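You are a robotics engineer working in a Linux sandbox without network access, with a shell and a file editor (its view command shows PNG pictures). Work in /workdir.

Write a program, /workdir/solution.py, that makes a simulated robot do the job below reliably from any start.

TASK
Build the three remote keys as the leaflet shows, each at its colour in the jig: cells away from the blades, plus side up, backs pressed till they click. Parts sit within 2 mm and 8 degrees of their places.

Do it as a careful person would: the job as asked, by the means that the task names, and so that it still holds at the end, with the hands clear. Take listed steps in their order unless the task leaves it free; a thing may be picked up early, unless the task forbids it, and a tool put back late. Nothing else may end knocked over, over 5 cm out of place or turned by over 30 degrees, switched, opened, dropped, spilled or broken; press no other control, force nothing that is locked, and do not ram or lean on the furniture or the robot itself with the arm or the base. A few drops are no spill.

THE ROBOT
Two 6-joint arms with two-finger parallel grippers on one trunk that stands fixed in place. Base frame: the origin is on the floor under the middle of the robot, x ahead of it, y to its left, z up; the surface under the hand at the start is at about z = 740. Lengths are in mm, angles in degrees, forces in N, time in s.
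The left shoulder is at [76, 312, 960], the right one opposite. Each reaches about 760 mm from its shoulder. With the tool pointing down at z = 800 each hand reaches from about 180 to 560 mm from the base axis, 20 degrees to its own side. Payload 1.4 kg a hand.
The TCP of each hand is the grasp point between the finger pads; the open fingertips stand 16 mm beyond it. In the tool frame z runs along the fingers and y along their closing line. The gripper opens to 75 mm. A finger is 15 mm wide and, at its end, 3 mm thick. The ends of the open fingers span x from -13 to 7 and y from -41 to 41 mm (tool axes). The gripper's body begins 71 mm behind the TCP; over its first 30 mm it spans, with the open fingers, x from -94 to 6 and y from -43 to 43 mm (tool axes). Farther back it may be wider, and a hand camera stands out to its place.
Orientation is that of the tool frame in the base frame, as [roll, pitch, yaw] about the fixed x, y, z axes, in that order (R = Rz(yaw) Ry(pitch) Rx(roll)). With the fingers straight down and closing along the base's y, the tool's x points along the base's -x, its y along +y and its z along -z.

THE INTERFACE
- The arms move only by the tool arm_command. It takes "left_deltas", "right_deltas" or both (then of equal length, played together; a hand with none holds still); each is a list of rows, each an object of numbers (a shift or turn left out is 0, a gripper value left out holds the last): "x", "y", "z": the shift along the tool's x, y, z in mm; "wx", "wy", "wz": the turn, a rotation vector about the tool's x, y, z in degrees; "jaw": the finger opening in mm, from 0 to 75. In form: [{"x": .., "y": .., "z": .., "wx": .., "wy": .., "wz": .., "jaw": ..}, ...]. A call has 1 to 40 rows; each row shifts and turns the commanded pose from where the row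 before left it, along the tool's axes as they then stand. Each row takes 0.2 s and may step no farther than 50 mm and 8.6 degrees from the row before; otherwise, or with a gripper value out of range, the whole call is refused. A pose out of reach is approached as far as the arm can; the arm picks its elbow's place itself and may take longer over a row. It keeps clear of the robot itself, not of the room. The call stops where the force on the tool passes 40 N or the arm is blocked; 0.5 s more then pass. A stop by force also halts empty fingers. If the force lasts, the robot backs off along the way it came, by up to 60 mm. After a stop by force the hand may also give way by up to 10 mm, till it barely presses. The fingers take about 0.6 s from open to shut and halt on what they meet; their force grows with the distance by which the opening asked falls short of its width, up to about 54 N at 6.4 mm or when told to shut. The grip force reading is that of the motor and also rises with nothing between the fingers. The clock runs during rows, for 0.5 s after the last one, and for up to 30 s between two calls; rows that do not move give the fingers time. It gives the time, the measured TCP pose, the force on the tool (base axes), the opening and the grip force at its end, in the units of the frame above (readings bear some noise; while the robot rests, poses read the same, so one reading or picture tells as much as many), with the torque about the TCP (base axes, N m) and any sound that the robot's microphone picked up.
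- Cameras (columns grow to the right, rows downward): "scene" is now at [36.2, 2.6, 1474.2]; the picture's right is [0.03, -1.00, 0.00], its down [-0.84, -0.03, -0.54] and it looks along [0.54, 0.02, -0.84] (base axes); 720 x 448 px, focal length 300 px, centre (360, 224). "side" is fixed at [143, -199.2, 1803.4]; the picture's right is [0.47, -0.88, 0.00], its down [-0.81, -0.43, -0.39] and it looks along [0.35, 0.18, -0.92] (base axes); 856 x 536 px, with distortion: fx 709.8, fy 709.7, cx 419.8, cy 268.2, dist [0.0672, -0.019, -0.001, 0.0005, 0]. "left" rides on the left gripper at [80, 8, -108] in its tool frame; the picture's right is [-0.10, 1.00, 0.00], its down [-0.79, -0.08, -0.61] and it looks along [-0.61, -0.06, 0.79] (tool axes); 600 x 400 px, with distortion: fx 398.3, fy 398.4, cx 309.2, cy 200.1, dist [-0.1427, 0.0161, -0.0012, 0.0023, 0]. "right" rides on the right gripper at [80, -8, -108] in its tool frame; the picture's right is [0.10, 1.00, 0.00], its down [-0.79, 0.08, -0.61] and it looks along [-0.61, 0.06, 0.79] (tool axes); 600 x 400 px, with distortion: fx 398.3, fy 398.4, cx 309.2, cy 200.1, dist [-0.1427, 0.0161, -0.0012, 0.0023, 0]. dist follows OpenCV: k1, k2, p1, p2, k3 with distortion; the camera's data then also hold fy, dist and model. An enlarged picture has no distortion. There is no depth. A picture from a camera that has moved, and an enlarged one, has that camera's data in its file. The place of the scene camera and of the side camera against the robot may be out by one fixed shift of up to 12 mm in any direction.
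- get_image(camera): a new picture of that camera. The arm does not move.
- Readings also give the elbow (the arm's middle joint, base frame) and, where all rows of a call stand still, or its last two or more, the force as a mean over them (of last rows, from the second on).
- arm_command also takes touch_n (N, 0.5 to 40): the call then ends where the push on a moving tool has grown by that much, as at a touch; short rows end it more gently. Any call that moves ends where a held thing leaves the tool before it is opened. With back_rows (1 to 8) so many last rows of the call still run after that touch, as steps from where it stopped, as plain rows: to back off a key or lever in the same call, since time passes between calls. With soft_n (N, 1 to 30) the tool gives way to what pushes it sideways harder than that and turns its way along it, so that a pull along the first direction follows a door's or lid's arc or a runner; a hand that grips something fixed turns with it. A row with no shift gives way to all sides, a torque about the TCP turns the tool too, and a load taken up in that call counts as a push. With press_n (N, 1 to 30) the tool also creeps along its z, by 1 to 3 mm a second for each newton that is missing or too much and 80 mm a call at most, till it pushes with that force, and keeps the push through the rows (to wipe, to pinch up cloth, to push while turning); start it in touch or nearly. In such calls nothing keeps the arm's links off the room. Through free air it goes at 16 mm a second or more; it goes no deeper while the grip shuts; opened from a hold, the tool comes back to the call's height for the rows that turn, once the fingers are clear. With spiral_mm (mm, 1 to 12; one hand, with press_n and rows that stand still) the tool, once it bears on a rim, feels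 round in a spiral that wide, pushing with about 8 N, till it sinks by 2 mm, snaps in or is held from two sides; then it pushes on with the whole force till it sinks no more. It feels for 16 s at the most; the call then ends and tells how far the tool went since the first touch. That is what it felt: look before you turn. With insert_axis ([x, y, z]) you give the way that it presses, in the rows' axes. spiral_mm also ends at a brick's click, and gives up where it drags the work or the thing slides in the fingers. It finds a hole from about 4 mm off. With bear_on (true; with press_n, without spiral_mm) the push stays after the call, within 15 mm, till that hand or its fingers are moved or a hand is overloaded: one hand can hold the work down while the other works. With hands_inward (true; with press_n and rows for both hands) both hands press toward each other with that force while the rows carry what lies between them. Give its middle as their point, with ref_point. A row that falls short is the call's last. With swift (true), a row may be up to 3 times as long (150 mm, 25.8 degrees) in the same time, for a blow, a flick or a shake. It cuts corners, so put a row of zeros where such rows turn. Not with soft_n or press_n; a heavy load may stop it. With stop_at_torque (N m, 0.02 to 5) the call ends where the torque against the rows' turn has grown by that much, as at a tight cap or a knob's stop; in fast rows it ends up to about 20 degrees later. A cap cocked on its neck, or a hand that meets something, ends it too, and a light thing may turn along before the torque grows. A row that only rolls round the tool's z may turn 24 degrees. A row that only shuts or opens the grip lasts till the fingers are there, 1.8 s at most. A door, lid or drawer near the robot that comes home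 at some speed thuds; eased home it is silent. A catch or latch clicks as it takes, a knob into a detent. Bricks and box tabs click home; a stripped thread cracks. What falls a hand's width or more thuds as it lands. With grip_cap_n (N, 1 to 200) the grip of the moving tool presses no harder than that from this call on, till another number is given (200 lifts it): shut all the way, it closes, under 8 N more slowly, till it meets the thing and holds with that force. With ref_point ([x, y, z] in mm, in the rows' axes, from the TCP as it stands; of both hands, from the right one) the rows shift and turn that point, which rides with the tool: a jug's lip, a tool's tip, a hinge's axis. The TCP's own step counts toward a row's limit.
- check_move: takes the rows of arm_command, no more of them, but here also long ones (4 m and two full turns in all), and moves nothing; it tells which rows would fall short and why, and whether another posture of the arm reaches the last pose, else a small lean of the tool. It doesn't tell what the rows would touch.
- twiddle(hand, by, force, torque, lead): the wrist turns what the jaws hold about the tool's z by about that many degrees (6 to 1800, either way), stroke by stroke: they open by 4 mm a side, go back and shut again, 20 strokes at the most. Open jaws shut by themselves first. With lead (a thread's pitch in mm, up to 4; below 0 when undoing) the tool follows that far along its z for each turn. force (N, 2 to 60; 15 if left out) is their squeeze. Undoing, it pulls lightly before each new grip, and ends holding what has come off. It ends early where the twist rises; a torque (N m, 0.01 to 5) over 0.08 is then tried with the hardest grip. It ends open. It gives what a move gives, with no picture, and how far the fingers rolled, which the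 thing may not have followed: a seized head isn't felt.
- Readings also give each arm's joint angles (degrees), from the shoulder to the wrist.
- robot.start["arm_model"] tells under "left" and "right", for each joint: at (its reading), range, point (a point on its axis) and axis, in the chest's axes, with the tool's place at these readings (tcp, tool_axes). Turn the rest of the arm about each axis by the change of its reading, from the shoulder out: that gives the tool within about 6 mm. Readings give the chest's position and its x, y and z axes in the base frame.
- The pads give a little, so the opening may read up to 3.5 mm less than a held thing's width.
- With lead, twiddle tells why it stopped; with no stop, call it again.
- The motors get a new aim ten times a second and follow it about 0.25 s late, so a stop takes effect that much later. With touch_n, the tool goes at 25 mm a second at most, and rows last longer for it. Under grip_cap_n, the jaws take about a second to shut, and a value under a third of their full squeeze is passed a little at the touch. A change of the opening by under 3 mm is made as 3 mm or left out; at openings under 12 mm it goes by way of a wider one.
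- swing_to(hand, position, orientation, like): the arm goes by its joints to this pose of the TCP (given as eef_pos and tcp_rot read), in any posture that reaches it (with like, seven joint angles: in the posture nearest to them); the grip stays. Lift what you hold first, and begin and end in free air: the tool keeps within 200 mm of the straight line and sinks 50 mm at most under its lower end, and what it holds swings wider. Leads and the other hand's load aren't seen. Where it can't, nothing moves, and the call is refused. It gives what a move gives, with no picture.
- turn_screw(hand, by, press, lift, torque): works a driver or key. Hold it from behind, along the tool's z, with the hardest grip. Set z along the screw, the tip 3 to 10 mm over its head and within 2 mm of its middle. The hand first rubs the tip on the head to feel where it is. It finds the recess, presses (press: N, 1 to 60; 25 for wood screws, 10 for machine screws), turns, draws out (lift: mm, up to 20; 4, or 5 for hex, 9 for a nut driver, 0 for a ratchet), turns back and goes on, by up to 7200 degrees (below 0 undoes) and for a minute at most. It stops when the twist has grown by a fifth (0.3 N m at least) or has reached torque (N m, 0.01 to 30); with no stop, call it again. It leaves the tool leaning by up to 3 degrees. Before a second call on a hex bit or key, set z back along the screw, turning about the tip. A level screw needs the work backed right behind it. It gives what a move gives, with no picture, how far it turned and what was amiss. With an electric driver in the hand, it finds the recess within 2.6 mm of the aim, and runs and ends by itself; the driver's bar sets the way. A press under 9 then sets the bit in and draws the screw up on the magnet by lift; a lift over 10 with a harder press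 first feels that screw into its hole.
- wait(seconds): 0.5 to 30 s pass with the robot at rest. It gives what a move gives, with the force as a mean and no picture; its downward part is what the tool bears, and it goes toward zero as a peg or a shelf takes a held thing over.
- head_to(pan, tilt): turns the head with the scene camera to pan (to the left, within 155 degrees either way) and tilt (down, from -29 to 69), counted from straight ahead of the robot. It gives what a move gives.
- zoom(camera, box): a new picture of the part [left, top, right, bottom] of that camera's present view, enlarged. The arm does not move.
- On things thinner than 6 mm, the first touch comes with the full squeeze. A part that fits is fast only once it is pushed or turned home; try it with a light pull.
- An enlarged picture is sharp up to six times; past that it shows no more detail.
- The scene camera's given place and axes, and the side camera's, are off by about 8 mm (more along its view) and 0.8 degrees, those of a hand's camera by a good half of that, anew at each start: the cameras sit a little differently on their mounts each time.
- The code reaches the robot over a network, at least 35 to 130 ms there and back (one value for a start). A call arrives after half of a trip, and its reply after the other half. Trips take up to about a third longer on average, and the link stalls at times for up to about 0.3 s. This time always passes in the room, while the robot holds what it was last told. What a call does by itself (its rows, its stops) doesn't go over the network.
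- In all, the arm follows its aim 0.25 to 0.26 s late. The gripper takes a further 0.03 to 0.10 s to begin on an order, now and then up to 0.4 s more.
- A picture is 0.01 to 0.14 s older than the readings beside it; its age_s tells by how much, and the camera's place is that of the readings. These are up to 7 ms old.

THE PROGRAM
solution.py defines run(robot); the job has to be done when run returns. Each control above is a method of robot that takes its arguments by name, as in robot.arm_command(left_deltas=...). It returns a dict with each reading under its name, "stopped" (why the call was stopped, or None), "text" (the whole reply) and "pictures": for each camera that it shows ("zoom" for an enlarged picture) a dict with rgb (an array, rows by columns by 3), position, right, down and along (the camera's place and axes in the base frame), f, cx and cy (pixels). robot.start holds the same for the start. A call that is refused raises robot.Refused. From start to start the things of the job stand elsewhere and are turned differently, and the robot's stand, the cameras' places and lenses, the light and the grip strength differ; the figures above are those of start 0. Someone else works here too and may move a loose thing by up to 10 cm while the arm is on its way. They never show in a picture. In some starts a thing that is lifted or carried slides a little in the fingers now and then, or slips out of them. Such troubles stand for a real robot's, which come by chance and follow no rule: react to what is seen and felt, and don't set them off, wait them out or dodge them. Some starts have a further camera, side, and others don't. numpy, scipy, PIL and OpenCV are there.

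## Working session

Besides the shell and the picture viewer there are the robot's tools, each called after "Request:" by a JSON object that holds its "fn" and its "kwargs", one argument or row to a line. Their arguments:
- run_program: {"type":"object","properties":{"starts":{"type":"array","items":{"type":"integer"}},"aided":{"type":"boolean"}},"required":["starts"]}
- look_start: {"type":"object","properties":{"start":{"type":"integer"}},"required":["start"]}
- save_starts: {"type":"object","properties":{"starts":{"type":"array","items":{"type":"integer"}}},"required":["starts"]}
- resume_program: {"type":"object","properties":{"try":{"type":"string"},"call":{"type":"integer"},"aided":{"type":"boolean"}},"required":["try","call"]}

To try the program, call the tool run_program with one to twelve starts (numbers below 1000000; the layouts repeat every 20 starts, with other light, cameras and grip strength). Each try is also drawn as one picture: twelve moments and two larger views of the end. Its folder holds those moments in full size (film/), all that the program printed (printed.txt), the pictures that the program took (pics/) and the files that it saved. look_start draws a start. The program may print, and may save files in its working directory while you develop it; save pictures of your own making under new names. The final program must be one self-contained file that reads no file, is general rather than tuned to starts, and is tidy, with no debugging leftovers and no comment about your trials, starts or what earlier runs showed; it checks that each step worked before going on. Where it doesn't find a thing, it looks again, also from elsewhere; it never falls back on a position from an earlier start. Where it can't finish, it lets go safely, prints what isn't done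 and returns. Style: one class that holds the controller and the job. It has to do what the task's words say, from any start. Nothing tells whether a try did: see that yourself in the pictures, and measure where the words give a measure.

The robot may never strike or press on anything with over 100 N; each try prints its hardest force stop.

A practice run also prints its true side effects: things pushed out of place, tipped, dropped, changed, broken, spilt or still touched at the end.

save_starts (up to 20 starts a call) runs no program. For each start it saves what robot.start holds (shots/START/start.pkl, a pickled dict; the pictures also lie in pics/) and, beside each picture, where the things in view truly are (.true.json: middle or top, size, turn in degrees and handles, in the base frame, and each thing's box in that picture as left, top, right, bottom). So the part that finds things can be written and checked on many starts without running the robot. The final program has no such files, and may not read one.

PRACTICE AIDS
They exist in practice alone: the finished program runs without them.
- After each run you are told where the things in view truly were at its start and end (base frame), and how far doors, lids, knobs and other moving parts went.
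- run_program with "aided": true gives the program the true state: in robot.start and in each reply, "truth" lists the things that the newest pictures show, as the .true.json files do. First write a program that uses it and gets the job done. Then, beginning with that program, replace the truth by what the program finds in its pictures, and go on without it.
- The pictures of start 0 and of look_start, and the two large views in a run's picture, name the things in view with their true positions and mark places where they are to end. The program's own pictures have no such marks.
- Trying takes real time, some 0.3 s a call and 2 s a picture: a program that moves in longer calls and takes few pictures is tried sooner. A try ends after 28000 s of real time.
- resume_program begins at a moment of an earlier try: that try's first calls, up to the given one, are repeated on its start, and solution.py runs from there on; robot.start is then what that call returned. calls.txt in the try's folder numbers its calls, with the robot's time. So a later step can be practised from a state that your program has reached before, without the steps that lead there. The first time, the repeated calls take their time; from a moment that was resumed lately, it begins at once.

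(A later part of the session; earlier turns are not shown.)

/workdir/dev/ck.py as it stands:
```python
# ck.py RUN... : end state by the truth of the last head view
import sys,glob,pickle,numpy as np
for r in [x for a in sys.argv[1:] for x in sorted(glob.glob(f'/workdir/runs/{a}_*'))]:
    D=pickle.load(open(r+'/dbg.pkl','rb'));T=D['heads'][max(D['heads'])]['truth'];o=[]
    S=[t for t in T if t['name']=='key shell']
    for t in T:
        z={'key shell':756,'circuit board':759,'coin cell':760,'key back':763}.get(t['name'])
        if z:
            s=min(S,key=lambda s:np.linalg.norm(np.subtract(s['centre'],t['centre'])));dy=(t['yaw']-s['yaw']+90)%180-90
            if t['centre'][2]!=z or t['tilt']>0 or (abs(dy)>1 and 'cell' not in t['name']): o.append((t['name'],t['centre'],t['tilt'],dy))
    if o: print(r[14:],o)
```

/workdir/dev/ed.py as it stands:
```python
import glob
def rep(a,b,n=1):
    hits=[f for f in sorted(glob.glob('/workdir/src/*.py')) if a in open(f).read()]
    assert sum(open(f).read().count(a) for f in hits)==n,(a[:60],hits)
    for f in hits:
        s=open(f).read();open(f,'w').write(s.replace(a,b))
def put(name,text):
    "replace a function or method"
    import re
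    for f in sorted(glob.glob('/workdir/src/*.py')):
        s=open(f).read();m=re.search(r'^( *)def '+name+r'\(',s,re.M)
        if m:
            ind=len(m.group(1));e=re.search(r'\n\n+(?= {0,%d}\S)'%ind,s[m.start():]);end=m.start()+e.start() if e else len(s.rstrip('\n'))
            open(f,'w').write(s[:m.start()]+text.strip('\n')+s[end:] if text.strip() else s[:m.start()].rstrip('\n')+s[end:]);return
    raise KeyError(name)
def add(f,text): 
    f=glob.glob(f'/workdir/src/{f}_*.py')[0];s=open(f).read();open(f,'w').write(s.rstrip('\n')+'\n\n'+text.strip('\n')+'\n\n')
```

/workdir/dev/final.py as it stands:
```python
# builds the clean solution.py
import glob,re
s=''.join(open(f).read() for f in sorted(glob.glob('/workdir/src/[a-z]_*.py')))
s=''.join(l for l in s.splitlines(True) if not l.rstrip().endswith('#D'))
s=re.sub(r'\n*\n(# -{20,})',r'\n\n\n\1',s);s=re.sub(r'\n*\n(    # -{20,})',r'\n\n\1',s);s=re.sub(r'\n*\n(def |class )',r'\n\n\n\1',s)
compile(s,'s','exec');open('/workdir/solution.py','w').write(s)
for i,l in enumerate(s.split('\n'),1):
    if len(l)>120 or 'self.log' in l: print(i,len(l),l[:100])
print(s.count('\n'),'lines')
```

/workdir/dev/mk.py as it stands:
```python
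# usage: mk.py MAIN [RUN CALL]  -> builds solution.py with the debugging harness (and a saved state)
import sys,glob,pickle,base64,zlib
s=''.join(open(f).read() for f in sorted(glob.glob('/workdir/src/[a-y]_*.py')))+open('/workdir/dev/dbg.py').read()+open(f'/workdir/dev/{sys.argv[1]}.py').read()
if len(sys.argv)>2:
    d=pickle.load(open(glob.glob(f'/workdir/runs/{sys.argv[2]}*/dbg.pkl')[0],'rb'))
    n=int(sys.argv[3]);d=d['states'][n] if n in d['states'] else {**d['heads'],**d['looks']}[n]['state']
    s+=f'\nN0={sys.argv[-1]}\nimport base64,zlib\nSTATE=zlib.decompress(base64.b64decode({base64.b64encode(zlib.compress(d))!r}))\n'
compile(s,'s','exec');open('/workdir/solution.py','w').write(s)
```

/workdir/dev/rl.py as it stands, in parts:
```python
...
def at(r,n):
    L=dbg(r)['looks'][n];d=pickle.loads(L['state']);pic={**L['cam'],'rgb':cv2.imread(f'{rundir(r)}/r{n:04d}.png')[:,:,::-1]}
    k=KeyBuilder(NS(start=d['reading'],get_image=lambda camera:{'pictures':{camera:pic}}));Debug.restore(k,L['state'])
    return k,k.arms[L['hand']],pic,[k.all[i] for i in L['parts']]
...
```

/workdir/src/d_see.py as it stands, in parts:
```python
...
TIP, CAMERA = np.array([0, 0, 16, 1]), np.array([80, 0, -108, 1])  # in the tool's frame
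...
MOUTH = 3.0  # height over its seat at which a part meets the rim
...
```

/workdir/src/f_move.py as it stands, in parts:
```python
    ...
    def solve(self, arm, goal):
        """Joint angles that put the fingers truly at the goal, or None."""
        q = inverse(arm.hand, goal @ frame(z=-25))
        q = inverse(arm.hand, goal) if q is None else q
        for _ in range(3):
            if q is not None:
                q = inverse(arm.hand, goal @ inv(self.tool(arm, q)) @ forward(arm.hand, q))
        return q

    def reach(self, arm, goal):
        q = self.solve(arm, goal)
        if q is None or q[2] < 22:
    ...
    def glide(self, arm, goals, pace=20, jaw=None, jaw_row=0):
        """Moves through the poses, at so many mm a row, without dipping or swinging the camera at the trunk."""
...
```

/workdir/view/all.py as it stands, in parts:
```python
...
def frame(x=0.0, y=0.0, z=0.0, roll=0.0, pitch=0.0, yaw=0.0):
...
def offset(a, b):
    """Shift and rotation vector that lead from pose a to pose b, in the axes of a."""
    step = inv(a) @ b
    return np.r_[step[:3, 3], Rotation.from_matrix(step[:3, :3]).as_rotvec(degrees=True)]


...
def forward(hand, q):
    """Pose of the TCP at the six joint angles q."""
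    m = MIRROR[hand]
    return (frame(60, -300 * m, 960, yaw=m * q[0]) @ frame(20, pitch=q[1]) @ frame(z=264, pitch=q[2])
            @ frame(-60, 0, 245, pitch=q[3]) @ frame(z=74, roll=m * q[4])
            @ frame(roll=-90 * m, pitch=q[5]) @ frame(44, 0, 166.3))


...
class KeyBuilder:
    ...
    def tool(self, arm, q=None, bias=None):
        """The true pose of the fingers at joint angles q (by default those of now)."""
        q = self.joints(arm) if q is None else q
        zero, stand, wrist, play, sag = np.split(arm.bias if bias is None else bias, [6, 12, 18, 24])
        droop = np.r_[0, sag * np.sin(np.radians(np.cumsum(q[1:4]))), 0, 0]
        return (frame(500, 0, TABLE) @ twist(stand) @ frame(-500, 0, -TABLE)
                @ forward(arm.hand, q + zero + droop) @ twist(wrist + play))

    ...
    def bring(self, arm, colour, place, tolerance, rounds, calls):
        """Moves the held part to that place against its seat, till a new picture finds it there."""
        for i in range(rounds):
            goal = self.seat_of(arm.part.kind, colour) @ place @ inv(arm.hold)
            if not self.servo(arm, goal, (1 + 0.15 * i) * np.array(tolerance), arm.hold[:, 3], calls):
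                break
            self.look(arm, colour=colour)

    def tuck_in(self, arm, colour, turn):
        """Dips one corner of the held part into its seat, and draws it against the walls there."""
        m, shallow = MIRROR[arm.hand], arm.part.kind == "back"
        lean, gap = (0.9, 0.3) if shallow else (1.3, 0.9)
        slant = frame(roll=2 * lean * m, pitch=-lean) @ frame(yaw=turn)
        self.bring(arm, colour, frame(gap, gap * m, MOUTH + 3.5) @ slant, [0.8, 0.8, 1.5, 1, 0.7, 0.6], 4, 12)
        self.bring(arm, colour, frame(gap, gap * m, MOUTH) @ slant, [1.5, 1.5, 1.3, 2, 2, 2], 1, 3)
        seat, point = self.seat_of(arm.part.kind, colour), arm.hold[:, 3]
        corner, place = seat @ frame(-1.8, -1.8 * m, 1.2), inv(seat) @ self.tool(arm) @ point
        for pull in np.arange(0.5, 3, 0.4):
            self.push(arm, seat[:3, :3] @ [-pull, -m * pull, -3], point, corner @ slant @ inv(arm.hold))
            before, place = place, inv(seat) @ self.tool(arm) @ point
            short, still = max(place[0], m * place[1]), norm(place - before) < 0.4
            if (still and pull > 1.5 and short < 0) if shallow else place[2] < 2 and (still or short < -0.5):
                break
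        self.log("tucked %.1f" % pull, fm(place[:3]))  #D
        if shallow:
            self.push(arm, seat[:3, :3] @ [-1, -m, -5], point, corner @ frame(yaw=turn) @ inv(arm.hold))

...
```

```bash
cd /workdir/dev && cat > _e.py <<'E'
from ed import *
rep('''        self.bring(arm, colour, frame(gap, gap * m, MOUTH + 3.5) @ slant, [0.8, 0.8, 1.5, 1, 0.7, 0.6], 4, 12)
        self.bring(arm, colour, frame(gap, gap * m, MOUTH) @ slant, [1.5, 1.5, 1.3, 2, 2, 2], 1, 3)
''','''        for _ in range(3):
            self.bring(arm, colour, frame(gap, gap * m, MOUTH + 3.5) @ slant, [0.8, 0.8, 1.5, 1, 0.7, 0.6], 4, 12)
            hold = arm.hold
            self.bring(arm, colour, frame(gap, gap * m, MOUTH) @ slant, [1.5, 1.5, 1.3, 2, 2, 2], 1, 3)
            if norm(offset(hold, arm.hold)) < 4:  # else the rim has turned the part in the fingers
                break
''')
E
python3 _e.py; cd ..; python3 dev/mk.py m2 073_start245 552 552
```

```text
(no output)
```

Request:
{"fn": "resume_program", "kwargs": {
  "try": "073_start245",
  "call": 552,
  "aided": true
}}

```text
start 245: the program ran to its end; ended at 713 s after 122 calls; force stops 0; side effects: none; picture: runs/074_start245/film.png
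truly, at the start (base frame, mm): key shell middle [489.0, 202.0, 759.0], turned -93.0 degrees; circuit board middle [455.0, -222.0, 759.0], turned -93.0 degrees; coin cell middle [585.0, 252.0, 754.0], turned -104.0 degrees; key shell middle [484.0, 132.0, 759.0], turned -97.0 degrees; circuit board middle [449.0, -281.0, 759.0], turned -93.0 degrees; coin cell middle [578.0, 183.0, 748.0], turned -98.0 degrees; key shell middle [490.0, 259.0, 759.0], turned -94.0 degrees; circuit board middle [458.0, -346.0, 759.0], turned -95.0 degrees; coin cell middle [573.0, 131.0, 754.0], turned -83.0 degrees; key back middle [539.0, -354.0, 754.0], turned -93.0 degrees; key back middle [583.0, -137.0, 751.0], turned 64.0 degrees; key back middle [542.0, -290.0, 754.0], turned -93.0 degrees
truly, at the end (base frame, mm): key shell middle [506.0, 31.0, 756.0], turned -93.0 degrees; circuit board middle [486.0, 32.0, 759.0], turned -92.0 degrees; coin cell middle [466.0, -42.0, 760.0], turned -2.0 degrees; key shell middle [502.0, -44.0, 756.0], turned -93.0 degrees; circuit board middle [480.0, -118.0, 759.0], turned -92.0 degrees; coin cell middle [470.0, 32.0, 760.0], turned 78.0 degrees; key shell middle [499.0, -119.0, 756.0], turned -93.0 degrees; circuit board middle [482.0, -43.0, 759.0], turned -93.0 degrees; coin cell middle [465.0, -117.0, 760.0], turned 71.0 degrees; key back middle [486.0, 32.0, 763.0], turned -93.0 degrees; key back middle [482.0, -43.0, 763.0], turned 87.0 degrees; key back middle [479.0, -118.0, 763.0], turned -93.0 degrees
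fit_part: a pose is out of reach
```

```bash
cd /workdir; dev/sm 074; dev/lg 074_start245 552 600 | cut -c1-200
```

```text
== 074_start245 |552 baW !554 a pose is out of reach |564 baW P11 |618 baB T652:2.5[-1.5 -2.1 1.2] P14 END 664
552 FIT_PART back white
552 plan 117 right turn 180 tool [566.4 -139.0 766.2 -5.0 -19.2 -24.0] w 38 0.1s
552 PICK back7 
552 plan 117 right turn 180 tool [566.4 -139.0 766.2 -5.0 -19.2 -24.0] w 38 0.0s
554 look r cam 0.90/101/2 jump 5.8 0.3 back 0.74 [570.5 -145.3 742.5 6.7 -6.6 146.7]
554 TROUBLE pick a pose is out of reach
554 TROUBLE fit_part a pose is out of reach
554 RECOVER
554 SURVEY
564 FIT_PART back white
564 plan 141 right turn 180 tool [571.5 -148.0 762.7 7.2 -23.2 53.9] w 68 0.0s
564 PICK back7 
564 plan 141 right turn 180 tool [571.5 -148.0 762.7 7.2 -23.2 53.9] w 68 0.0s
566 look r cam 0.67/528/2 jump 4.5 0.5 back 0.78 [568.3 -144.1 745.2 4.8 -9.3 146.7]
568 look r cam 0.75/452/1 jump 1.1 0.2 back 0.82 [568.0 -143.6 745.6 4.5 -10.2 147.6]
570 servo 2 left [-0.9 0.4 -0.1 0 0.3 0.1] F [3.9 0.3 -0.1]
571 look r cam 0.70/492/2 jump 3.5 0.2 back 0.79 [566.7 -142.0 746.3 4.4 -10.4 147.7]
582 servo 11 left [1.1 0 0.2 -0.1 -0.3 -0.1] F [-4.2 -0.1 0.5]
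583 look r cam 0.67/448/2 jump 0.9 0.2 back 0.64 [567.0 -141.9 746.3 4.4 -10.3 147.8]
583 servo 0 left [1.1 0.6 0.6 0 -0.4 -0.2] F [-4.2 -0.1 0.5]
584 jaw 64.5 67.4 20.4
586 look r cam 0.73/558/1 jump 0.9 0.3 held 0.71 [-7.6 0 -19.3 30.1 -0.3 90.0] at [565.0 -154.1 784.9 4.7 -10.2 147.7]
587 INSERT right white 180
588 look r cam 0.85/394/1 jump 5.3 0.6 held 0.77 [-7.5 0.1 -19.3 30.0 -0.3 90.0] at [471.9 -58.8 797.0 -0.4 0.3 177.0]
590 look r cam 0.74/338/1 jump 0.7 0.1 held 0.70 [-7.5 0 -19.3 30.1 -0.2 89.9] at [467.5 -47.6 775.3 -0.2 0.5 177.3]
590 SNAP_ON right white 180
590 TUCK_IN right white 180
591 servo 1 left [0.2 0.5 0.8 0.2 -0.1 -0.1] F [3.2 0.9 0.3]
592 look r cam 0.75/332/1 jump 0.8 0.2 held 0.74 [-7.5 0 -19.3 30.0 -0.2 89.9] at [465.5 -44.7 765.8 -2.2 0.8 177.6]
594 servo 2 left [0.2 -0.8 -0.6 0.1 -0.2 -0.0] F [0.5 -0.1 -0.8]
595 look r cam 0.71/351/1 jump 0.5 0.1 held 0.76 [-7.5 0.1 -19.3 29.9 -0.2 89.9] at [466.6 -47.2 763.8 -1.9 1.2 177.4]
598 servo 3 left [0.2 0.3 0.5 0.1 -0.2 -0.0] F [1.2 -0.1 1.4]
599 look r cam 0.71/336/1 jump 0.5 0.1 held 0.74 [-7.5 0.1 -19.3 29.9 -0.2 89.9] at [466.5 -45.8 765.1 -1.9 1.1 177.4]
599 servo 0 left [0.5 0 0.4 0.1 -0.2 -0.1] F [1.2 -0.1 1.4]
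```

```bash
cd /workdir/dev && export OMP_NUM_THREADS=1 && cat > _a.py <<'E'
from rl import *
k,arm,pic,parts=at('073_start245',571)
arm.motors=arm.aim=np.array([62.3,31.6,108.5,36.2,137.7,96.1])
k.send=lambda arm,path,*a:[print(q,norm((forward('right',q)@CAMERA)[:2]).round(),forward('right',q)[:3,3]) for q in path]
k.glide(arm,[k.tool(arm,np.array([43.98,33.11,100.48,44.46,92.65,3.53]))],35)
E
python3 _a.py; cd ..; python3 dev/mk.py m3; cat dev/m3.py
```

```text
[ 60.87  32.38 107.18  37.22 134.9   90.64] 211.0 [319.8  -10.93 812.95]
[ 59.2   32.5  106.03  37.71 132.48  84.83] 210.0 [323.24 -14.63 812.78]
[ 57.65  32.72 104.86  38.33 130.07  79.24] 211.0 [326.05 -18.27 812.62]
[ 56.22  32.99 103.73  39.04 127.67  73.85] 211.0 [328.12 -21.83 812.46]
[ 54.92  33.27 102.69  39.79 125.28  68.66] 211.0 [329.36 -25.32 812.31]
[ 53.77  33.54 101.79  40.54 122.9   63.65] 211.0 [329.7  -28.72 812.16]
[ 52.77  33.75 101.07  41.27 120.54  58.82] 211.0 [329.07 -32.04 812.01]
[ 51.91  33.88 100.57  41.93 118.19  54.14] 211.0 [327.41 -35.26 811.87]
[ 51.19  33.89 100.33  42.51 115.84  49.61] 211.0 [324.72 -38.39 811.74]
[ 50.62  33.78 100.37  42.96 113.51  45.22] 211.0 [321.   -41.41 811.62]
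[ 50.19  33.53 100.69  43.29 111.18  40.96] 211.0 [316.28 -44.33 811.51]
[ 49.89  33.12 101.3   43.46 108.84  36.81] 211.0 [310.62 -47.13 811.4 ]
[ 49.54  32.75 101.91  43.54 106.51  32.59] 213.0 [305.63 -49.82 811.29]
[ 48.57  32.96 101.58  43.75 104.14  27.72] 221.0 [306.24 -52.41 811.11]
[ 47.6   33.18 101.26  43.95 101.77  22.84] 230.0 [307.15 -54.87 810.93]
[ 46.63  33.41 100.94  44.13  99.4   17.97] 240.0 [308.36 -57.18 810.75]
[ 45.66  33.63 100.62  44.32  97.03  13.1 ] 250.0 [309.84 -59.34 810.56]
[ 44.69  33.86 100.3   44.5   94.67   8.22] 261.0 [311.61 -61.33 810.36]
[43.72 34.08 99.99 44.68 92.3   3.35] 273.0 [313.64 -63.15 810.16]
# fault injection: drops parts in mid-carry
def main(k):
    rng=np.random.default_rng(int(sum(k.robot.start['left_eef_pos'])*10+k.robot.start['pictures']['scene']['rgb'].sum())+7);done={}
    real=k.robot.r.arm_command
    def arm_command(**a):
        for arm in k.arms.values():
            rows=a.get(arm.hand+'_deltas')
            if rows and arm.part and len(rows)>5 and forward(arm.hand,arm.aim)[2,3]>795 and done.get(k.ix(arm.part),0)<1 and rng.random()<(.45 if arm.part.kind=='cell' else .15)*(1.6 if sum(abs(r.get('x',0))+abs(r.get('y',0)) for r in rows)>60 else .4):
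                done[k.ix(arm.part)]=1;i=int(rng.integers(len(rows)//3,len(rows)));rows[i]['jaw']=min(arm.width+4,75)
                k.log('INJECT',arm.part.kind,i,len(rows))
                r=dict(real(**{arm.hand+'_deltas':rows[:i+1]+[{},{},{'jaw':arm.jaw},{},{}]}));r['stopped']='injected';return r
        return real(**a)
    k.robot.r=SimpleNamespace(**{n:getattr(k.robot.r,n) for n in('get_image','zoom','swing_to','head_to')},arm_command=arm_command)
    k.build()
```

Request:
{"fn": "run_program", "kwargs": {
  "starts": [414,415,416,417,418,419,420,421,403,405],
  "aided": true
}}

```text
start 414: the program ran to its end; ended at 912 s after 870 calls; force stops 0; side effects: none; picture: runs/075_start414/film.png
truly, at the start (base frame, mm): key shell middle [497.0, 218.0, 759.0], turned -94.0 degrees; circuit board middle [466.0, -199.0, 759.0], turned -91.0 degrees; coin cell middle [574.0, 275.0, 748.0], turned -104.0 degrees; key shell middle [496.0, 157.0, 759.0], turned -87.0 degrees; circuit board middle [465.0, -267.0, 759.0], turned -86.0 degrees; coin cell middle [585.0, 220.0, 757.0], turned -87.0 degrees; key shell middle [490.0, 287.0, 759.0], turned -92.0 degrees; circuit board middle [463.0, -327.0, 759.0], turned -91.0 degrees; coin cell middle [584.0, 178.0, 748.0], turned -87.0 degrees; key back middle [714.0, -273.0, 744.0], turned -21.0 degrees; key back middle [617.0, -19.0, 744.0], turned 82.0 degrees; key back middle [554.0, -265.0, 754.0], turned -91.0 degrees
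truly, at the end (base frame, mm): key shell middle [511.0, 56.0, 756.0], turned -91.0 degrees; circuit board middle [488.0, -95.0, 759.0], turned -91.0 degrees; coin cell middle [477.0, 56.0, 760.0], turned 65.0 degrees; key shell middle [510.0, -19.0, 756.0], turned -91.0 degrees; circuit board middle [492.0, 56.0, 759.0], turned -91.0 degrees; coin cell middle [474.0, -18.0, 760.0], turned -75.0 degrees; key shell middle [508.0, -95.0, 756.0], turned -91.0 degrees; circuit board middle [489.0, -18.0, 759.0], turned -92.0 degrees; coin cell middle [473.0, -95.0, 760.0], turned -75.0 degrees; key back middle [491.0, 57.0, 763.0], turned 89.0 degrees; key back middle [490.0, -18.0, 763.0], turned 89.0 degrees; key back middle [488.0, -94.0, 763.0], turned -91.0 degrees
fit_part: injected
fit_part: injected
fit_part: injected
fit_part: injected

start 415: the program ran to its end; ended at 836 s after 809 calls; force stops 0; side effects: none; picture: runs/075_start415/film.png
truly, at the start (base frame, mm): key shell middle [453.0, 273.0, 759.0], turned -88.0 degrees; circuit board middle [447.0, -151.0, 759.0], turned -89.0 degrees; coin cell middle [554.0, 324.0, 748.0], turned -87.0 degrees; key shell middle [470.0, 206.0, 759.0], turned -95.0 degrees; circuit board middle [448.0, -215.0, 759.0], turned -89.0 degrees; coin cell middle [536.0, 264.0, 748.0], turned -96.0 degrees; key shell middle [470.0, 337.0, 759.0], turned -83.0 degrees; circuit board middle [449.0, -279.0, 759.0], turned -89.0 degrees; coin cell middle [553.0, 213.0, 757.0], turned -89.0 degrees; key back middle [493.0, -366.0, 744.0], turned -97.0 degrees; key back middle [537.0, -150.0, 754.0], turned -89.0 degrees; key back middle [538.0, -214.0, 754.0], turned -89.0 degrees
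truly, at the end (base frame, mm): key shell middle [483.0, 106.0, 756.0], turned -89.0 degrees; circuit board middle [464.0, 106.0, 759.0], turned -89.0 degrees; coin cell middle [451.0, -46.0, 760.0], turned 32.0 degrees; key shell middle [484.0, 31.0, 756.0], turned -89.0 degrees; circuit board middle [465.0, 31.0, 759.0], turned -90.0 degrees; coin cell middle [450.0, 31.0, 760.0], turned -149.0 degrees; key shell middle [486.0, -45.0, 756.0], turned -89.0 degrees; circuit board middle [466.0, -45.0, 759.0], turned -88.0 degrees; coin cell middle [448.0, 105.0, 760.0], turned 21.0 degrees; key back middle [463.0, 106.0, 763.0], turned -89.0 degrees; key back middle [464.0, 31.0, 763.0], turned -90.0 degrees; key back middle [466.0, -45.0, 763.0], turned -89.0 degrees
fit_part: injected
fit_part: injected
fit_part: injected
fit_part: injected
fit_part: injected
fit_part: injected
fit_part: injected

start 416: the program ran to its end; ended at 1067 s after 1038 calls; force stops 0; side effects: none; picture: runs/075_start416/film.png
truly, at the start (base frame, mm): key shell middle [478.0, 223.0, 759.0], turned -99.0 degrees; circuit board middle [459.0, -204.0, 759.0], turned -91.0 degrees; coin cell middle [561.0, 284.0, 752.0], turned -88.0 degrees; key shell middle [478.0, 158.0, 759.0], turned -91.0 degrees; circuit board middle [459.0, -268.0, 759.0], turned -91.0 degrees; coin cell middle [564.0, 234.0, 748.0], turned -86.0 degrees; key shell middle [479.0, 286.0, 759.0], turned -91.0 degrees; circuit board middle [458.0, -332.0, 759.0], turned -91.0 degrees; coin cell middle [560.0, 170.0, 748.0], turned -95.0 degrees; key back middle [676.0, -300.0, 744.0], turned -114.0 degrees; key back middle [628.0, -32.0, 744.0], turned 164.0 degrees; key back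 middle [549.0, -269.0, 754.0], turned -91.0 degrees
truly, at the end (base frame, mm): key shell middle [502.0, 52.0, 756.0], turned -91.0 degrees; circuit board middle [480.0, -100.0, 759.0], turned -90.0 degrees; coin cell middle [466.0, -99.0, 760.0], turned 145.0 degrees; key shell middle [501.0, -24.0, 756.0], turned -91.0 degrees; circuit board middle [483.0, 51.0, 759.0], turned -90.0 degrees; coin cell middle [468.0, 51.0, 760.0], turned 72.0 degrees; key shell middle [500.0, -99.0, 756.0], turned -91.0 degrees; circuit board middle [480.0, -24.0, 759.0], turned -91.0 degrees; coin cell middle [465.0, -24.0, 760.0], turned -131.0 degrees; key back middle [482.0, 52.0, 763.0], turned -90.0 degrees; key back middle [481.0, -24.0, 763.0], turned 90.0 degrees; key back middle [480.0, -99.0, 763.0], turned -91.0 degrees
fit_part: injected
fit_part: injected
fit_part: injected
fit_part: injected
fit_part: injected
fit_part: injected
fit_part: injected

start 417: the program ran to its end; ended at 1091 s after 1015 calls; force stops 0; side effects: none; picture: runs/075_start417/film.png
truly, at the start (base frame, mm): key shell middle [500.0, 231.0, 759.0], turned -93.0 degrees; circuit board middle [493.0, -196.0, 759.0], turned -87.0 degrees; coin cell middle [580.0, 299.0, 757.0], turned -87.0 degrees; key shell middle [495.0, 168.0, 759.0], turned -89.0 degrees; circuit board middle [498.0, -258.0, 759.0], turned -86.0 degrees; coin cell middle [583.0, 235.0, 757.0], turned -87.0 degrees; key shell middle [488.0, 294.0, 759.0], turned -88.0 degrees; circuit board middle [500.0, -323.0, 759.0], turned -87.0 degrees; coin cell middle [586.0, 196.0, 748.0], turned -93.0 degrees; key back middle [591.0, -425.0, 744.0], turned -143.0 degrees; key back middle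 [583.0, -191.0, 754.0], turned -87.0 degrees; key back middle [586.0, -258.0, 754.0], turned -87.0 degrees
truly, at the end (base frame, mm): key shell middle [520.0, 62.0, 756.0], turned -87.0 degrees; circuit board middle [501.0, 61.0, 759.0], turned -87.0 degrees; coin cell middle [485.0, 60.0, 760.0], turned -110.0 degrees; key shell middle [524.0, -13.0, 756.0], turned -87.0 degrees; circuit board middle [503.0, -15.0, 759.0], turned -87.0 degrees; coin cell middle [488.0, -16.0, 760.0], turned -110.0 degrees; key shell middle [527.0, -88.0, 756.0], turned -87.0 degrees; circuit board middle [508.0, -90.0, 759.0], turned -87.0 degrees; coin cell middle [493.0, -90.0, 760.0], turned -113.0 degrees; key back middle [500.0, 61.0, 763.0], turned -87.0 degrees; key back middle [504.0, -14.0, 763.0], turned -87.0 degrees; key back middle [507.0, -89.0, 763.0], turned -87.0 degrees
fit_part: injected
fit_part: injected
fit_part: injected
fit_part: injected
fit_part: injected
fit_part: injected
fit_part: the white back doesn't click

start 418: the program ran to its end; ended at 1127 s after 1075 calls; force stops 0; side effects: none; picture: runs/075_start418/film.png
truly, at the start (base frame, mm): key shell middle [483.0, 246.0, 759.0], turned -83.0 degrees; circuit board middle [468.0, -188.0, 759.0], turned -88.0 degrees; coin cell middle [572.0, 295.0, 753.0], turned -80.0 degrees; key shell middle [472.0, 182.0, 759.0], turned -95.0 degrees; circuit board middle [460.0, -246.0, 759.0], turned -90.0 degrees; coin cell middle [573.0, 243.0, 757.0], turned -90.0 degrees; key shell middle [477.0, 308.0, 759.0], turned -90.0 degrees; circuit board middle [463.0, -306.0, 759.0], turned -87.0 degrees; coin cell middle [575.0, 197.0, 748.0], turned -91.0 degrees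; key back middle [559.0, -419.0, 744.0], turned 103.0 degrees; key back middle [550.0, -183.0, 754.0], turned -90.0 degrees; key back middle [675.0, -300.0, 744.0], turned -162.0 degrees
truly, at the end (base frame, mm): key shell middle [501.0, 73.0, 756.0], turned -90.0 degrees; circuit board middle [480.0, 73.0, 759.0], turned -91.0 degrees; coin cell middle [465.0, -77.0, 760.0], turned -71.0 degrees; key shell middle [500.0, -2.0, 756.0], turned -90.0 degrees; circuit board middle [480.0, -77.0, 759.0], turned -90.0 degrees; coin cell middle [465.0, 73.0, 760.0], turned -159.0 degrees; key shell middle [500.0, -77.0, 756.0], turned -90.0 degrees; circuit board middle [481.0, -2.0, 759.0], turned -90.0 degrees; coin cell middle [466.0, -1.0, 760.0], turned 11.0 degrees; key back middle [481.0, 73.0, 763.0], turned 90.0 degrees; key back middle [480.0, -2.0, 763.0], turned -90.0 degrees; key back middle [480.0, -77.0, 763.0], turned -90.0 degrees
fit_part: injected
fit_part: injected
fit_part: injected
fit_part: injected
fit_part: a cell is not where it was
fit_part: the fingers don't get down to a cell
fit_part: the fingers don't get down to a cell
fit_part: the cell of the white key doesn't go home
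fit_part: injected
fit_part: a back is not where it was

start 419: the program ran to its end; ended at 1244 s after 1097 calls; force stops 0; side effects: none; picture: runs/075_start419/film.png
truly, at the start (base frame, mm): key shell middle [457.0, 256.0, 759.0], turned -84.0 degrees; circuit board middle [487.0, -169.0, 759.0], turned -84.0 degrees; coin cell middle [545.0, 330.0, 757.0], turned -84.0 degrees; key shell middle [452.0, 194.0, 759.0], turned -82.0 degrees; circuit board middle [500.0, -229.0, 759.0], turned -85.0 degrees; coin cell middle [545.0, 263.0, 755.0], turned -69.0 degrees; key shell middle [457.0, 321.0, 759.0], turned -89.0 degrees; circuit board middle [512.0, -291.0, 759.0], turned -84.0 degrees; coin cell middle [541.0, 214.0, 748.0], turned -76.0 degrees; key back middle [686.0, -222.0, 744.0], turned -16.0 degrees; key back middle [619.0, -132.0, 747.0], turned -142.0 degrees; key back middle [584.0, -223.0, 754.0], turned -84.0 degrees
truly, at the end (base frame, mm): key shell middle [499.0, 90.0, 756.0], turned -84.0 degrees; circuit board middle [480.0, 88.0, 759.0], turned -84.0 degrees; coin cell middle [465.0, 87.0, 760.0], turned -141.0 degrees; key shell middle [507.0, 15.0, 756.0], turned -84.0 degrees; circuit board middle [496.0, -62.0, 759.0], turned -84.0 degrees; coin cell middle [473.0, 11.0, 759.0], turned 111.0 degrees; key shell middle [515.0, -60.0, 756.0], turned -84.0 degrees; circuit board middle [488.0, 13.0, 759.0], turned -84.0 degrees; coin cell middle [481.0, -63.0, 760.0], turned -124.0 degrees; key back middle [479.0, 88.0, 763.0], turned 96.0 degrees; key back middle [487.0, 13.0, 763.0], turned -84.0 degrees; key back middle [495.0, -62.0, 763.0], turned -84.0 degrees
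fit_part: injected
fit_part: injected
fit_part: injected
fit_part: injected
fit_part: injected
fit_part: a cell can't be gripped where it lies
fit_part: a cell can't be gripped where it lies

start 420: the program ran to its end; ended at 908 s after 863 calls; force stops 0; side effects: none; picture: runs/075_start420/film.png
truly, at the start (base frame, mm): key shell middle [457.0, 188.0, 759.0], turned -88.0 degrees; circuit board middle [475.0, -233.0, 759.0], turned -85.0 degrees; coin cell middle [533.0, 247.0, 748.0], turned -74.0 degrees; key shell middle [445.0, 126.0, 759.0], turned -88.0 degrees; circuit board middle [480.0, -303.0, 759.0], turned -87.0 degrees; coin cell middle [546.0, 201.0, 757.0], turned -85.0 degrees; key shell middle [439.0, 254.0, 759.0], turned -91.0 degrees; circuit board middle [487.0, -361.0, 759.0], turned -85.0 degrees; coin cell middle [547.0, 138.0, 757.0], turned -67.0 degrees; key back middle [642.0, -376.0, 748.0], turned 18.0 degrees; key back middle [625.0, -183.0, 748.0], turned -75.0 degrees; key back middle [571.0, -289.0, 754.0], turned -85.0 degrees
truly, at the end (base frame, mm): key shell middle [490.0, 26.0, 756.0], turned -85.0 degrees; circuit board middle [485.0, -126.0, 759.0], turned -85.0 degrees; coin cell middle [456.0, 22.0, 760.0], turned -117.0 degrees; key shell middle [498.0, -50.0, 756.0], turned -85.0 degrees; circuit board middle [478.0, -52.0, 759.0], turned -85.0 degrees; coin cell middle [463.0, -53.0, 760.0], turned -114.0 degrees; key shell middle [505.0, -124.0, 756.0], turned -85.0 degrees; circuit board middle [471.0, 24.0, 759.0], turned -84.0 degrees; coin cell middle [470.0, -127.0, 760.0], turned 114.0 degrees; key back middle [471.0, 24.0, 763.0], turned 96.0 degrees; key back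 middle [478.0, -52.0, 763.0], turned -84.0 degrees; key back middle [485.0, -126.0, 763.0], turned -84.0 degrees
fit_part: a shell is not where it was
fit_part: injected
fit_part: injected
fit_part: the fingers have missed a cell
fit_part: injected
fit_part: injected

start 421: the program ran to its end; ended at 838 s after 817 calls; force stops 0; side effects: none; picture: runs/075_start421/film.png
truly, at the start (base frame, mm): key shell middle [489.0, 237.0, 759.0], turned -87.0 degrees; circuit board middle [478.0, -195.0, 759.0], turned -90.0 degrees; coin cell middle [572.0, 281.0, 748.0], turned -83.0 degrees; key shell middle [493.0, 167.0, 759.0], turned -90.0 degrees; circuit board middle [478.0, -259.0, 759.0], turned -90.0 degrees; coin cell middle [575.0, 240.0, 748.0], turned -93.0 degrees; key shell middle [489.0, 297.0, 759.0], turned -89.0 degrees; circuit board middle [481.0, -319.0, 759.0], turned -92.0 degrees; coin cell middle [591.0, 178.0, 753.0], turned -85.0 degrees; key back middle [568.0, -407.0, 744.0], turned -6.0 degrees; key back middle [568.0, -195.0, 754.0], turned -90.0 degrees; key back middle [668.0, -314.0, 744.0], turned -23.0 degrees
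truly, at the end (base frame, mm): key shell middle [517.0, 61.0, 756.0], turned -90.0 degrees; circuit board middle [497.0, 61.0, 759.0], turned -90.0 degrees; coin cell middle [482.0, -14.0, 760.0], turned 177.0 degrees; key shell middle [517.0, -14.0, 756.0], turned -90.0 degrees; circuit board middle [497.0, -89.0, 759.0], turned -90.0 degrees; coin cell middle [482.0, 61.0, 760.0], turned -115.0 degrees; key shell middle [517.0, -89.0, 756.0], turned -90.0 degrees; circuit board middle [497.0, -14.0, 759.0], turned -90.0 degrees; coin cell middle [481.0, -90.0, 760.0], turned -59.0 degrees; key back middle [497.0, 61.0, 763.0], turned 90.0 degrees; key back middle [497.0, -14.0, 763.0], turned -90.0 degrees; key back middle [497.0, -89.0, 763.0], turned 90.0 degrees
fit_part: injected
fit_part: injected
fit_part: the fingers don't get down to a cell
fit_part: injected
fit_part: a back is not where it was

start 403: the program ran to its end; ended at 1252 s after 1089 calls; force stops 0; side effects: none; picture: runs/075_start403/film.png
truly, at the start (base frame, mm): key shell middle [441.0, 305.0, 759.0], turned -84.0 degrees; circuit board middle [472.0, -120.0, 759.0], turned -84.0 degrees; coin cell middle [531.0, 365.0, 752.0], turned -84.0 degrees; key shell middle [448.0, 241.0, 759.0], turned -84.0 degrees; circuit board middle [479.0, -184.0, 759.0], turned -84.0 degrees; coin cell middle [536.0, 316.0, 757.0], turned -84.0 degrees; key shell middle [447.0, 365.0, 759.0], turned -88.0 degrees; circuit board middle [486.0, -247.0, 759.0], turned -84.0 degrees; coin cell middle [536.0, 270.0, 748.0], turned -101.0 degrees; key back middle [607.0, -364.0, 744.0], turned 24.0 degrees; key back middle [662.0, -119.0, 744.0], turned -160.0 degrees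; key back middle [645.0, -234.0, 748.0], turned 99.0 degrees
truly, at the end (base frame, mm): key shell middle [484.0, 139.0, 756.0], turned -84.0 degrees; circuit board middle [463.0, 136.0, 759.0], turned -84.0 degrees; coin cell middle [458.0, 61.0, 760.0], turned 141.0 degrees; key shell middle [492.0, 65.0, 756.0], turned -84.0 degrees; circuit board middle [473.0, 62.0, 759.0], turned -84.0 degrees; coin cell middle [466.0, -14.0, 760.0], turned -121.0 degrees; key shell middle [500.0, -11.0, 756.0], turned -84.0 degrees; circuit board middle [481.0, -13.0, 759.0], turned -83.0 degrees; coin cell middle [448.0, 134.0, 760.0], turned 157.0 degrees; key back middle [464.0, 137.0, 763.0], turned 96.0 degrees; key back middle [472.0, 63.0, 763.0], turned -83.0 degrees; key back middle [480.0, -13.0, 763.0], turned 96.0 degrees
fit_part: injected
fit_part: the fingers don't get down to a board
fit_part: injected
inspect: a cell is not where it was
fit_part: injected
fit_part: the fingers don't get down to a cell
fit_part: injected
fit_part: a cell can't be gripped where it lies
fit_part: a cell can't be gripped where it lies
fit_part: the fingers don't get down to a cell
fit_part: the arm has fallen short
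fit_part: injected

start 405: the program ran to its end; ended at 1055 s after 987 calls; force stops 0; side effects: none; picture: runs/075_start405/film.png
truly, at the start (base frame, mm): key shell middle [489.0, 202.0, 759.0], turned -93.0 degrees; circuit board middle [455.0, -222.0, 759.0], turned -93.0 degrees; coin cell middle [585.0, 252.0, 754.0], turned -104.0 degrees; key shell middle [484.0, 132.0, 759.0], turned -97.0 degrees; circuit board middle [449.0, -281.0, 759.0], turned -93.0 degrees; coin cell middle [578.0, 183.0, 748.0], turned -98.0 degrees; key shell middle [490.0, 259.0, 759.0], turned -94.0 degrees; circuit board middle [458.0, -346.0, 759.0], turned -95.0 degrees; coin cell middle [573.0, 131.0, 754.0], turned -83.0 degrees; key back middle [539.0, -354.0, 754.0], turned -93.0 degrees; key back middle [583.0, -137.0, 751.0], turned 64.0 degrees; key back middle [542.0, -290.0, 754.0], turned -93.0 degrees
truly, at the end (base frame, mm): key shell middle [506.0, 32.0, 756.0], turned -93.0 degrees; circuit board middle [486.0, 33.0, 759.0], turned -92.0 degrees; coin cell middle [464.0, -117.0, 760.0], turned -85.0 degrees; key shell middle [503.0, -43.0, 756.0], turned -93.0 degrees; circuit board middle [479.0, -118.0, 759.0], turned -92.0 degrees; coin cell middle [468.0, -41.0, 760.0], turned -128.0 degrees; key shell middle [499.0, -119.0, 756.0], turned -93.0 degrees; circuit board middle [483.0, -42.0, 759.0], turned -93.0 degrees; coin cell middle [471.0, 34.0, 760.0], turned 50.0 degrees; key back middle [486.0, 33.0, 763.0], turned -92.0 degrees; key back middle [483.0, -42.0, 763.0], turned 87.0 degrees; key back middle [479.0, -118.0, 763.0], turned -93.0 degrees
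fit_part: injected
fit_part: stopped in row 6 (left hand): the held thing left the tool; the commanded pose is now the measured one
fit_part: injected
fit_part: injected
fit_part: the blue back doesn't click
recover: injected
```

```bash
cd /workdir && export OMP_NUM_THREADS=1 && python3 dev/final.py && wc -l solution.py && grep -n -i "truth\|self\.log\|pickle\|open(" solution.py; python3 dev/ck.py 075; dev/sm 075 | head -80
```

```text
1911 lines
1911 solution.py
075_start416 [('coin cell', [466.0, -99.0, 760.0], 1, 56.0)]
075_start419 [('coin cell', [473.0, 11.0, 759.0], 0, 15.0)]
== 075_start403 |17 shR INJECT !32 injected |42 shR SD |96 shW |130 shB |178 boR (206 sl0.6 xy-0.7,0.3 0.74/0.84) N |228 boW |263 boB !288 the fingers don't get down to a board |299 boB T331:2.5[-1.9 -2.5 1.8] (336 sl0.8 xy-0.6,0.1 0.83/0.9) |346 ceR INJECT !365 injected |375 ceR SEARCH INJECT !402 injected |412 ceW !440 the fingers don't get down to a cell |451 ceW SD INJECT !502 injected |512 ceB !531 a cell can't be gripped where it lies |541 ceB !560 a cell can't be gripped where it lies |570 ceR (572 sl1.9 xy5.3,2.4 0.82/0.99) N (589 sl3.9 xy-0.4,-0.2 0.91/0.95) |590 ceW N |653 ceB !674 the fingers don't get down to a cell |685 ceB SD N |832 baR SD !864 the arm has fallen short SD |883 baR P11 |931 baW SD INJECT !949 injected |959 baW P11 (1005 sl5.0 xy0.0,0.6 0.82/0.86) |1005 baB SD P11 END 1079
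== 075_start405 |17 shR |50 shW |77 shB SD |146 boR |178 boW (207 sl4.2 xy4.0,0.5 0.6/0.9) N |226 boB |272 ceR INJECT !291 injected |301 ceR SD !343 SLIP |353 ceW TURN_OVER SEARCH (489 sl1.5 xy1.0,0.7 0.93/1.0) N |504 ceB SD N |630 ceR SD INJECT !650 injected |660 ceR N (702 sl5.2 xy-0.2,0.4 0.87/0.91) |713 baR INJECT !734 injected |744 baR P17 |780 baW T810:2.5[-1.5 -1.4 1.0] P14 (822 sl0.9 xy0.0,0.5 0.86/0.93) |822 baB SD !882 the blue back doesn't click SD INJECT !887 injected |897 ceB N |923 baB P14 END 977
== 075_start414 |17 shR INJECT !33 injected |43 shR SD |94 shW INJECT !109 injected |119 shW SD |168 shB SD |240 boR INJECT !256 injected |266 boR |297 boW |327 boB |367 ceR N |416 ceW INJECT !453 injected |463 ceW (513 sl10.2 xy0.8,-0.9 0.58/1.0) N |532 ceB (596 sl3.2 xy0.7,-1.2 0.97/1.0) N |619 baR DRAG SEARCH SD P14 |712 baW DRAG SEARCH SD T791:2.5[-2.0 2.1 1.3] P11 (802 sl3.8 xy1.0,0.5 0.74/0.81) |802 baB P11 END 860
== 075_start415 |17 shR |44 shW INJECT !62 injected |72 shW |109 shB INJECT !133 injected |143 shB SEARCH SD |213 boR |249 boW INJECT !268 injected |278 boW |312 boB |356 ceR INJECT !372 injected |382 ceR INJECT !398 injected |408 ceW (450 sl5.9 xy-0.4,0.0 0.89/0.86) N (465 sl5.7 xy0.0,-0.0 0.85/0.91) N |485 ceB N |544 ceR INJECT !561 injected |571 ceR N |619 baR SD P11 (686 sl8.8 xy-0.4,0.6 0.95/0.86) |686 baW INJECT !708 injected |718 baW P14 (758 sl4.7 xy0.0,0.6 0.79/0.81) |758 baB P14 END 799
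== 075_start416 |17 shR |43 shW |71 shB INJECT !84 injected |94 shB SD |164 boR INJECT !179 injected |189 boR (216 sl0.5 xy0.3,-0.8 0.7/0.7) |216 boW SD |270 boB T297:2.5[-1.9 -1.7 1.9] |312 ceR INJECT !341 injected |351 ceR (390 sl10.1 xy0.2,-0.6 0.58/1.0) N |407 ceW INJECT !429 injected |439 ceW SD TURN_OVER SEARCH (583 sl3.1 xy1.3,0.7 0.94/1.0) N |597 ceB SD INJECT !619 injected |629 ceB (726 sl4.2 xy-0.9,-0.7 1.0/0.97) N |749 baR INJECT !763 injected |773 baR SD P14 (840 sl9.7 xy0.5,0.2 0.86/0.85) |840 baW DRAG SEARCH SD INJECT !904 injected |914 baW P11 |969 baB P14 (1028 sl9.0 xy-0.3,-0.7 0.91/0.88) END 1028
== 075_start417 |17 shR INJECT !40 injected |50 shR SD TURN_OVER SEARCH SD |158 shW |189 shB INJECT !215 injected |225 shB SD |284 boR T328:2.9[-5.8 -6.3 3.5] (333 sl1.2 xy-2.2,-2.7 0.68/0.91) N |353 boW INJECT !375 injected |385 boW |422 boB INJECT !435 injected |445 boB |486 ceR N (544 sl4.4 xy-1.1,0.4 0.93/0.87) |545 ceW N |606 ceB INJECT !648 injected |658 ceB (723 sl1.7 xy1.3,-1.5 0.99/0.99) N (735 sl1.2 xy-1.3,1.2 0.98/0.99) |746 baR T775:2.5[-1.3 -2.3 1.3] P11 |786 baW INJECT !816 injected |826 baW !868 the white back doesn't click SD |890 ceW (892 sl2.9 xy-1.3,-0.0 1.0/0.98) N (904 sl2.3 xy-1.2,-0.0 1.0/0.98) |915 baB P14 |965 baW P11 (1005 sl4.2 xy-0.1,-0.5 0.93/0.93) END 1005
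== 075_start418 |17 shR INJECT !44 injected |54 shR |83 shW |115 shB |168 boR |194 boW T222:2.9[-2.4 -2.8 2.1] |227 boB |267 ceR INJECT !285 injected |295 ceR N |362 ceW INJECT !379 injected |389 ceW SD INJECT !408 injected |418 ceB SD TURN_OVER SEARCH (533 sl1.0 xy1.6,0.7 0.99/1.0) N (545 sl3.4 xy0.2,-0.3 0.93/1.0) |546 ceW !571 a cell is not where it was |582 ceW SEARCH !608 the fingers don't get down to a cell |619 ceW !643 the fingers don't get down to a cell |654 ceW DRAG SEARCH (741 sl2.2 xy-1.3,-2.5 0.43/0.8) !742 the cell of the white key doesn't go home |752 ceW SD (818 sl9.7 xy0.5,0.5 0.68/1.0) N (832 sl2.6 xy-0.3,1.0 0.93/1.0) |843 baR INJECT !862 injected |872 baR T901:2.5[-1.4 -1.5 1.2] P11 |912 baW P11 (950 sl3.9 xy0.0,-0.4 0.85/0.81) |950 baB !952 a back is not where it was |962 baB DRAG SEARCH SD T1054:2.5[-2.0 -1.9 0.8] P11 END 1065
== 075_start419 |17 shR INJECT !34 injected |44 shR SD |101 shW |136 shB SD INJECT !151 injected |161 shB |209 boR T241:2.5[-2.6 -3.1 1.4] (246 sl0.7 xy0.4,0.3 0.76/0.85) |246 boW |282 boB |323 ceR INJECT !346 injected |356 ceR (379 sl2.7 xy-0.4,1.3 0.97/0.96) N (392 sl2.3 xy-0.4,1.5 0.98/0.88) |393 ceW INJECT !425 injected |435 ceW SD INJECT !455 injected |465 ceB SD TURN_OVER SEARCH !589 a cell can't be gripped where it lies |599 ceB !618 a cell can't be gripped where it lies |628 ceW (675 sl2.3 xy1.8,-1.2 0.95/0.99) N |688 ceB SD TURN_OVER SEARCH (865 sl8.5 xy1.1,0.7 0.65/1.0) N |892 baR SD P11 |965 baW SD T1032:2.9[-2.1 2.5 1.9] P14 (1044 sl3.7 xy-0.1,0.3 0.91/0.8) |1044 baB P14 END 1087
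== 075_start420 |17 shR |45 shW |77 shB SD !101 a shell is not where it was |111 shB |153 boR T189:2.5[-2.5 -2.8 2.0] |194 boW |233 boB (267 sl3.3 xy1.4,-0.0 0.58/0.91) N |295 ceR INJECT !334 injected |344 ceR N (394 sl4.0 xy-0.5,0.1 0.96/0.93) |395 ceW INJECT !418 injected |428 ceW N (470 sl2.1 xy0.3,0.6 0.93/1.0) |471 ceB !520 the fingers have missed a cell |531 ceB (614 sl7.8 xy-0.1,0.7 0.69/0.93) N (631 sl2.4 xy-0.8,1.6 0.95/0.99) |642 baR SD INJECT !687 injected |697 baR P11 |745 baW T777:2.5[-0.6 -1.4 1.2] P14 (789 sl5.2 xy-0.1,-0.5 0.89/0.89) |789 baB INJECT !805 injected |815 baB P14 (853 sl9.9 xy0.1,-0.5 0.89/0.83) END 853
== 075_start421 |17 shR |48 shW |77 shB SD INJECT !119 injected |129 shB |174 boR |205 boW |239 boB |281 ceR INJECT !304 injected |314 ceR (367 sl1.7 xy1.3,-0.3 0.97/0.99) N (379 sl5.0 xy-0.6,0.8 0.93/0.94) |380 ceW !418 the fingers don't get down to a cell |429 ceW N (516 sl2.6 xy-0.1,0.1 0.88/0.97) |517 ceB INJECT !544 injected |554 ceB N |654 baR !656 a back is not where it was |666 baR P14 |709 baW T742:2.5[-2.4 -2.0 1.0] P11 (753 sl3.9 xy-0.3,-0.4 0.95/0.88) |753 baB P11 END 807
```

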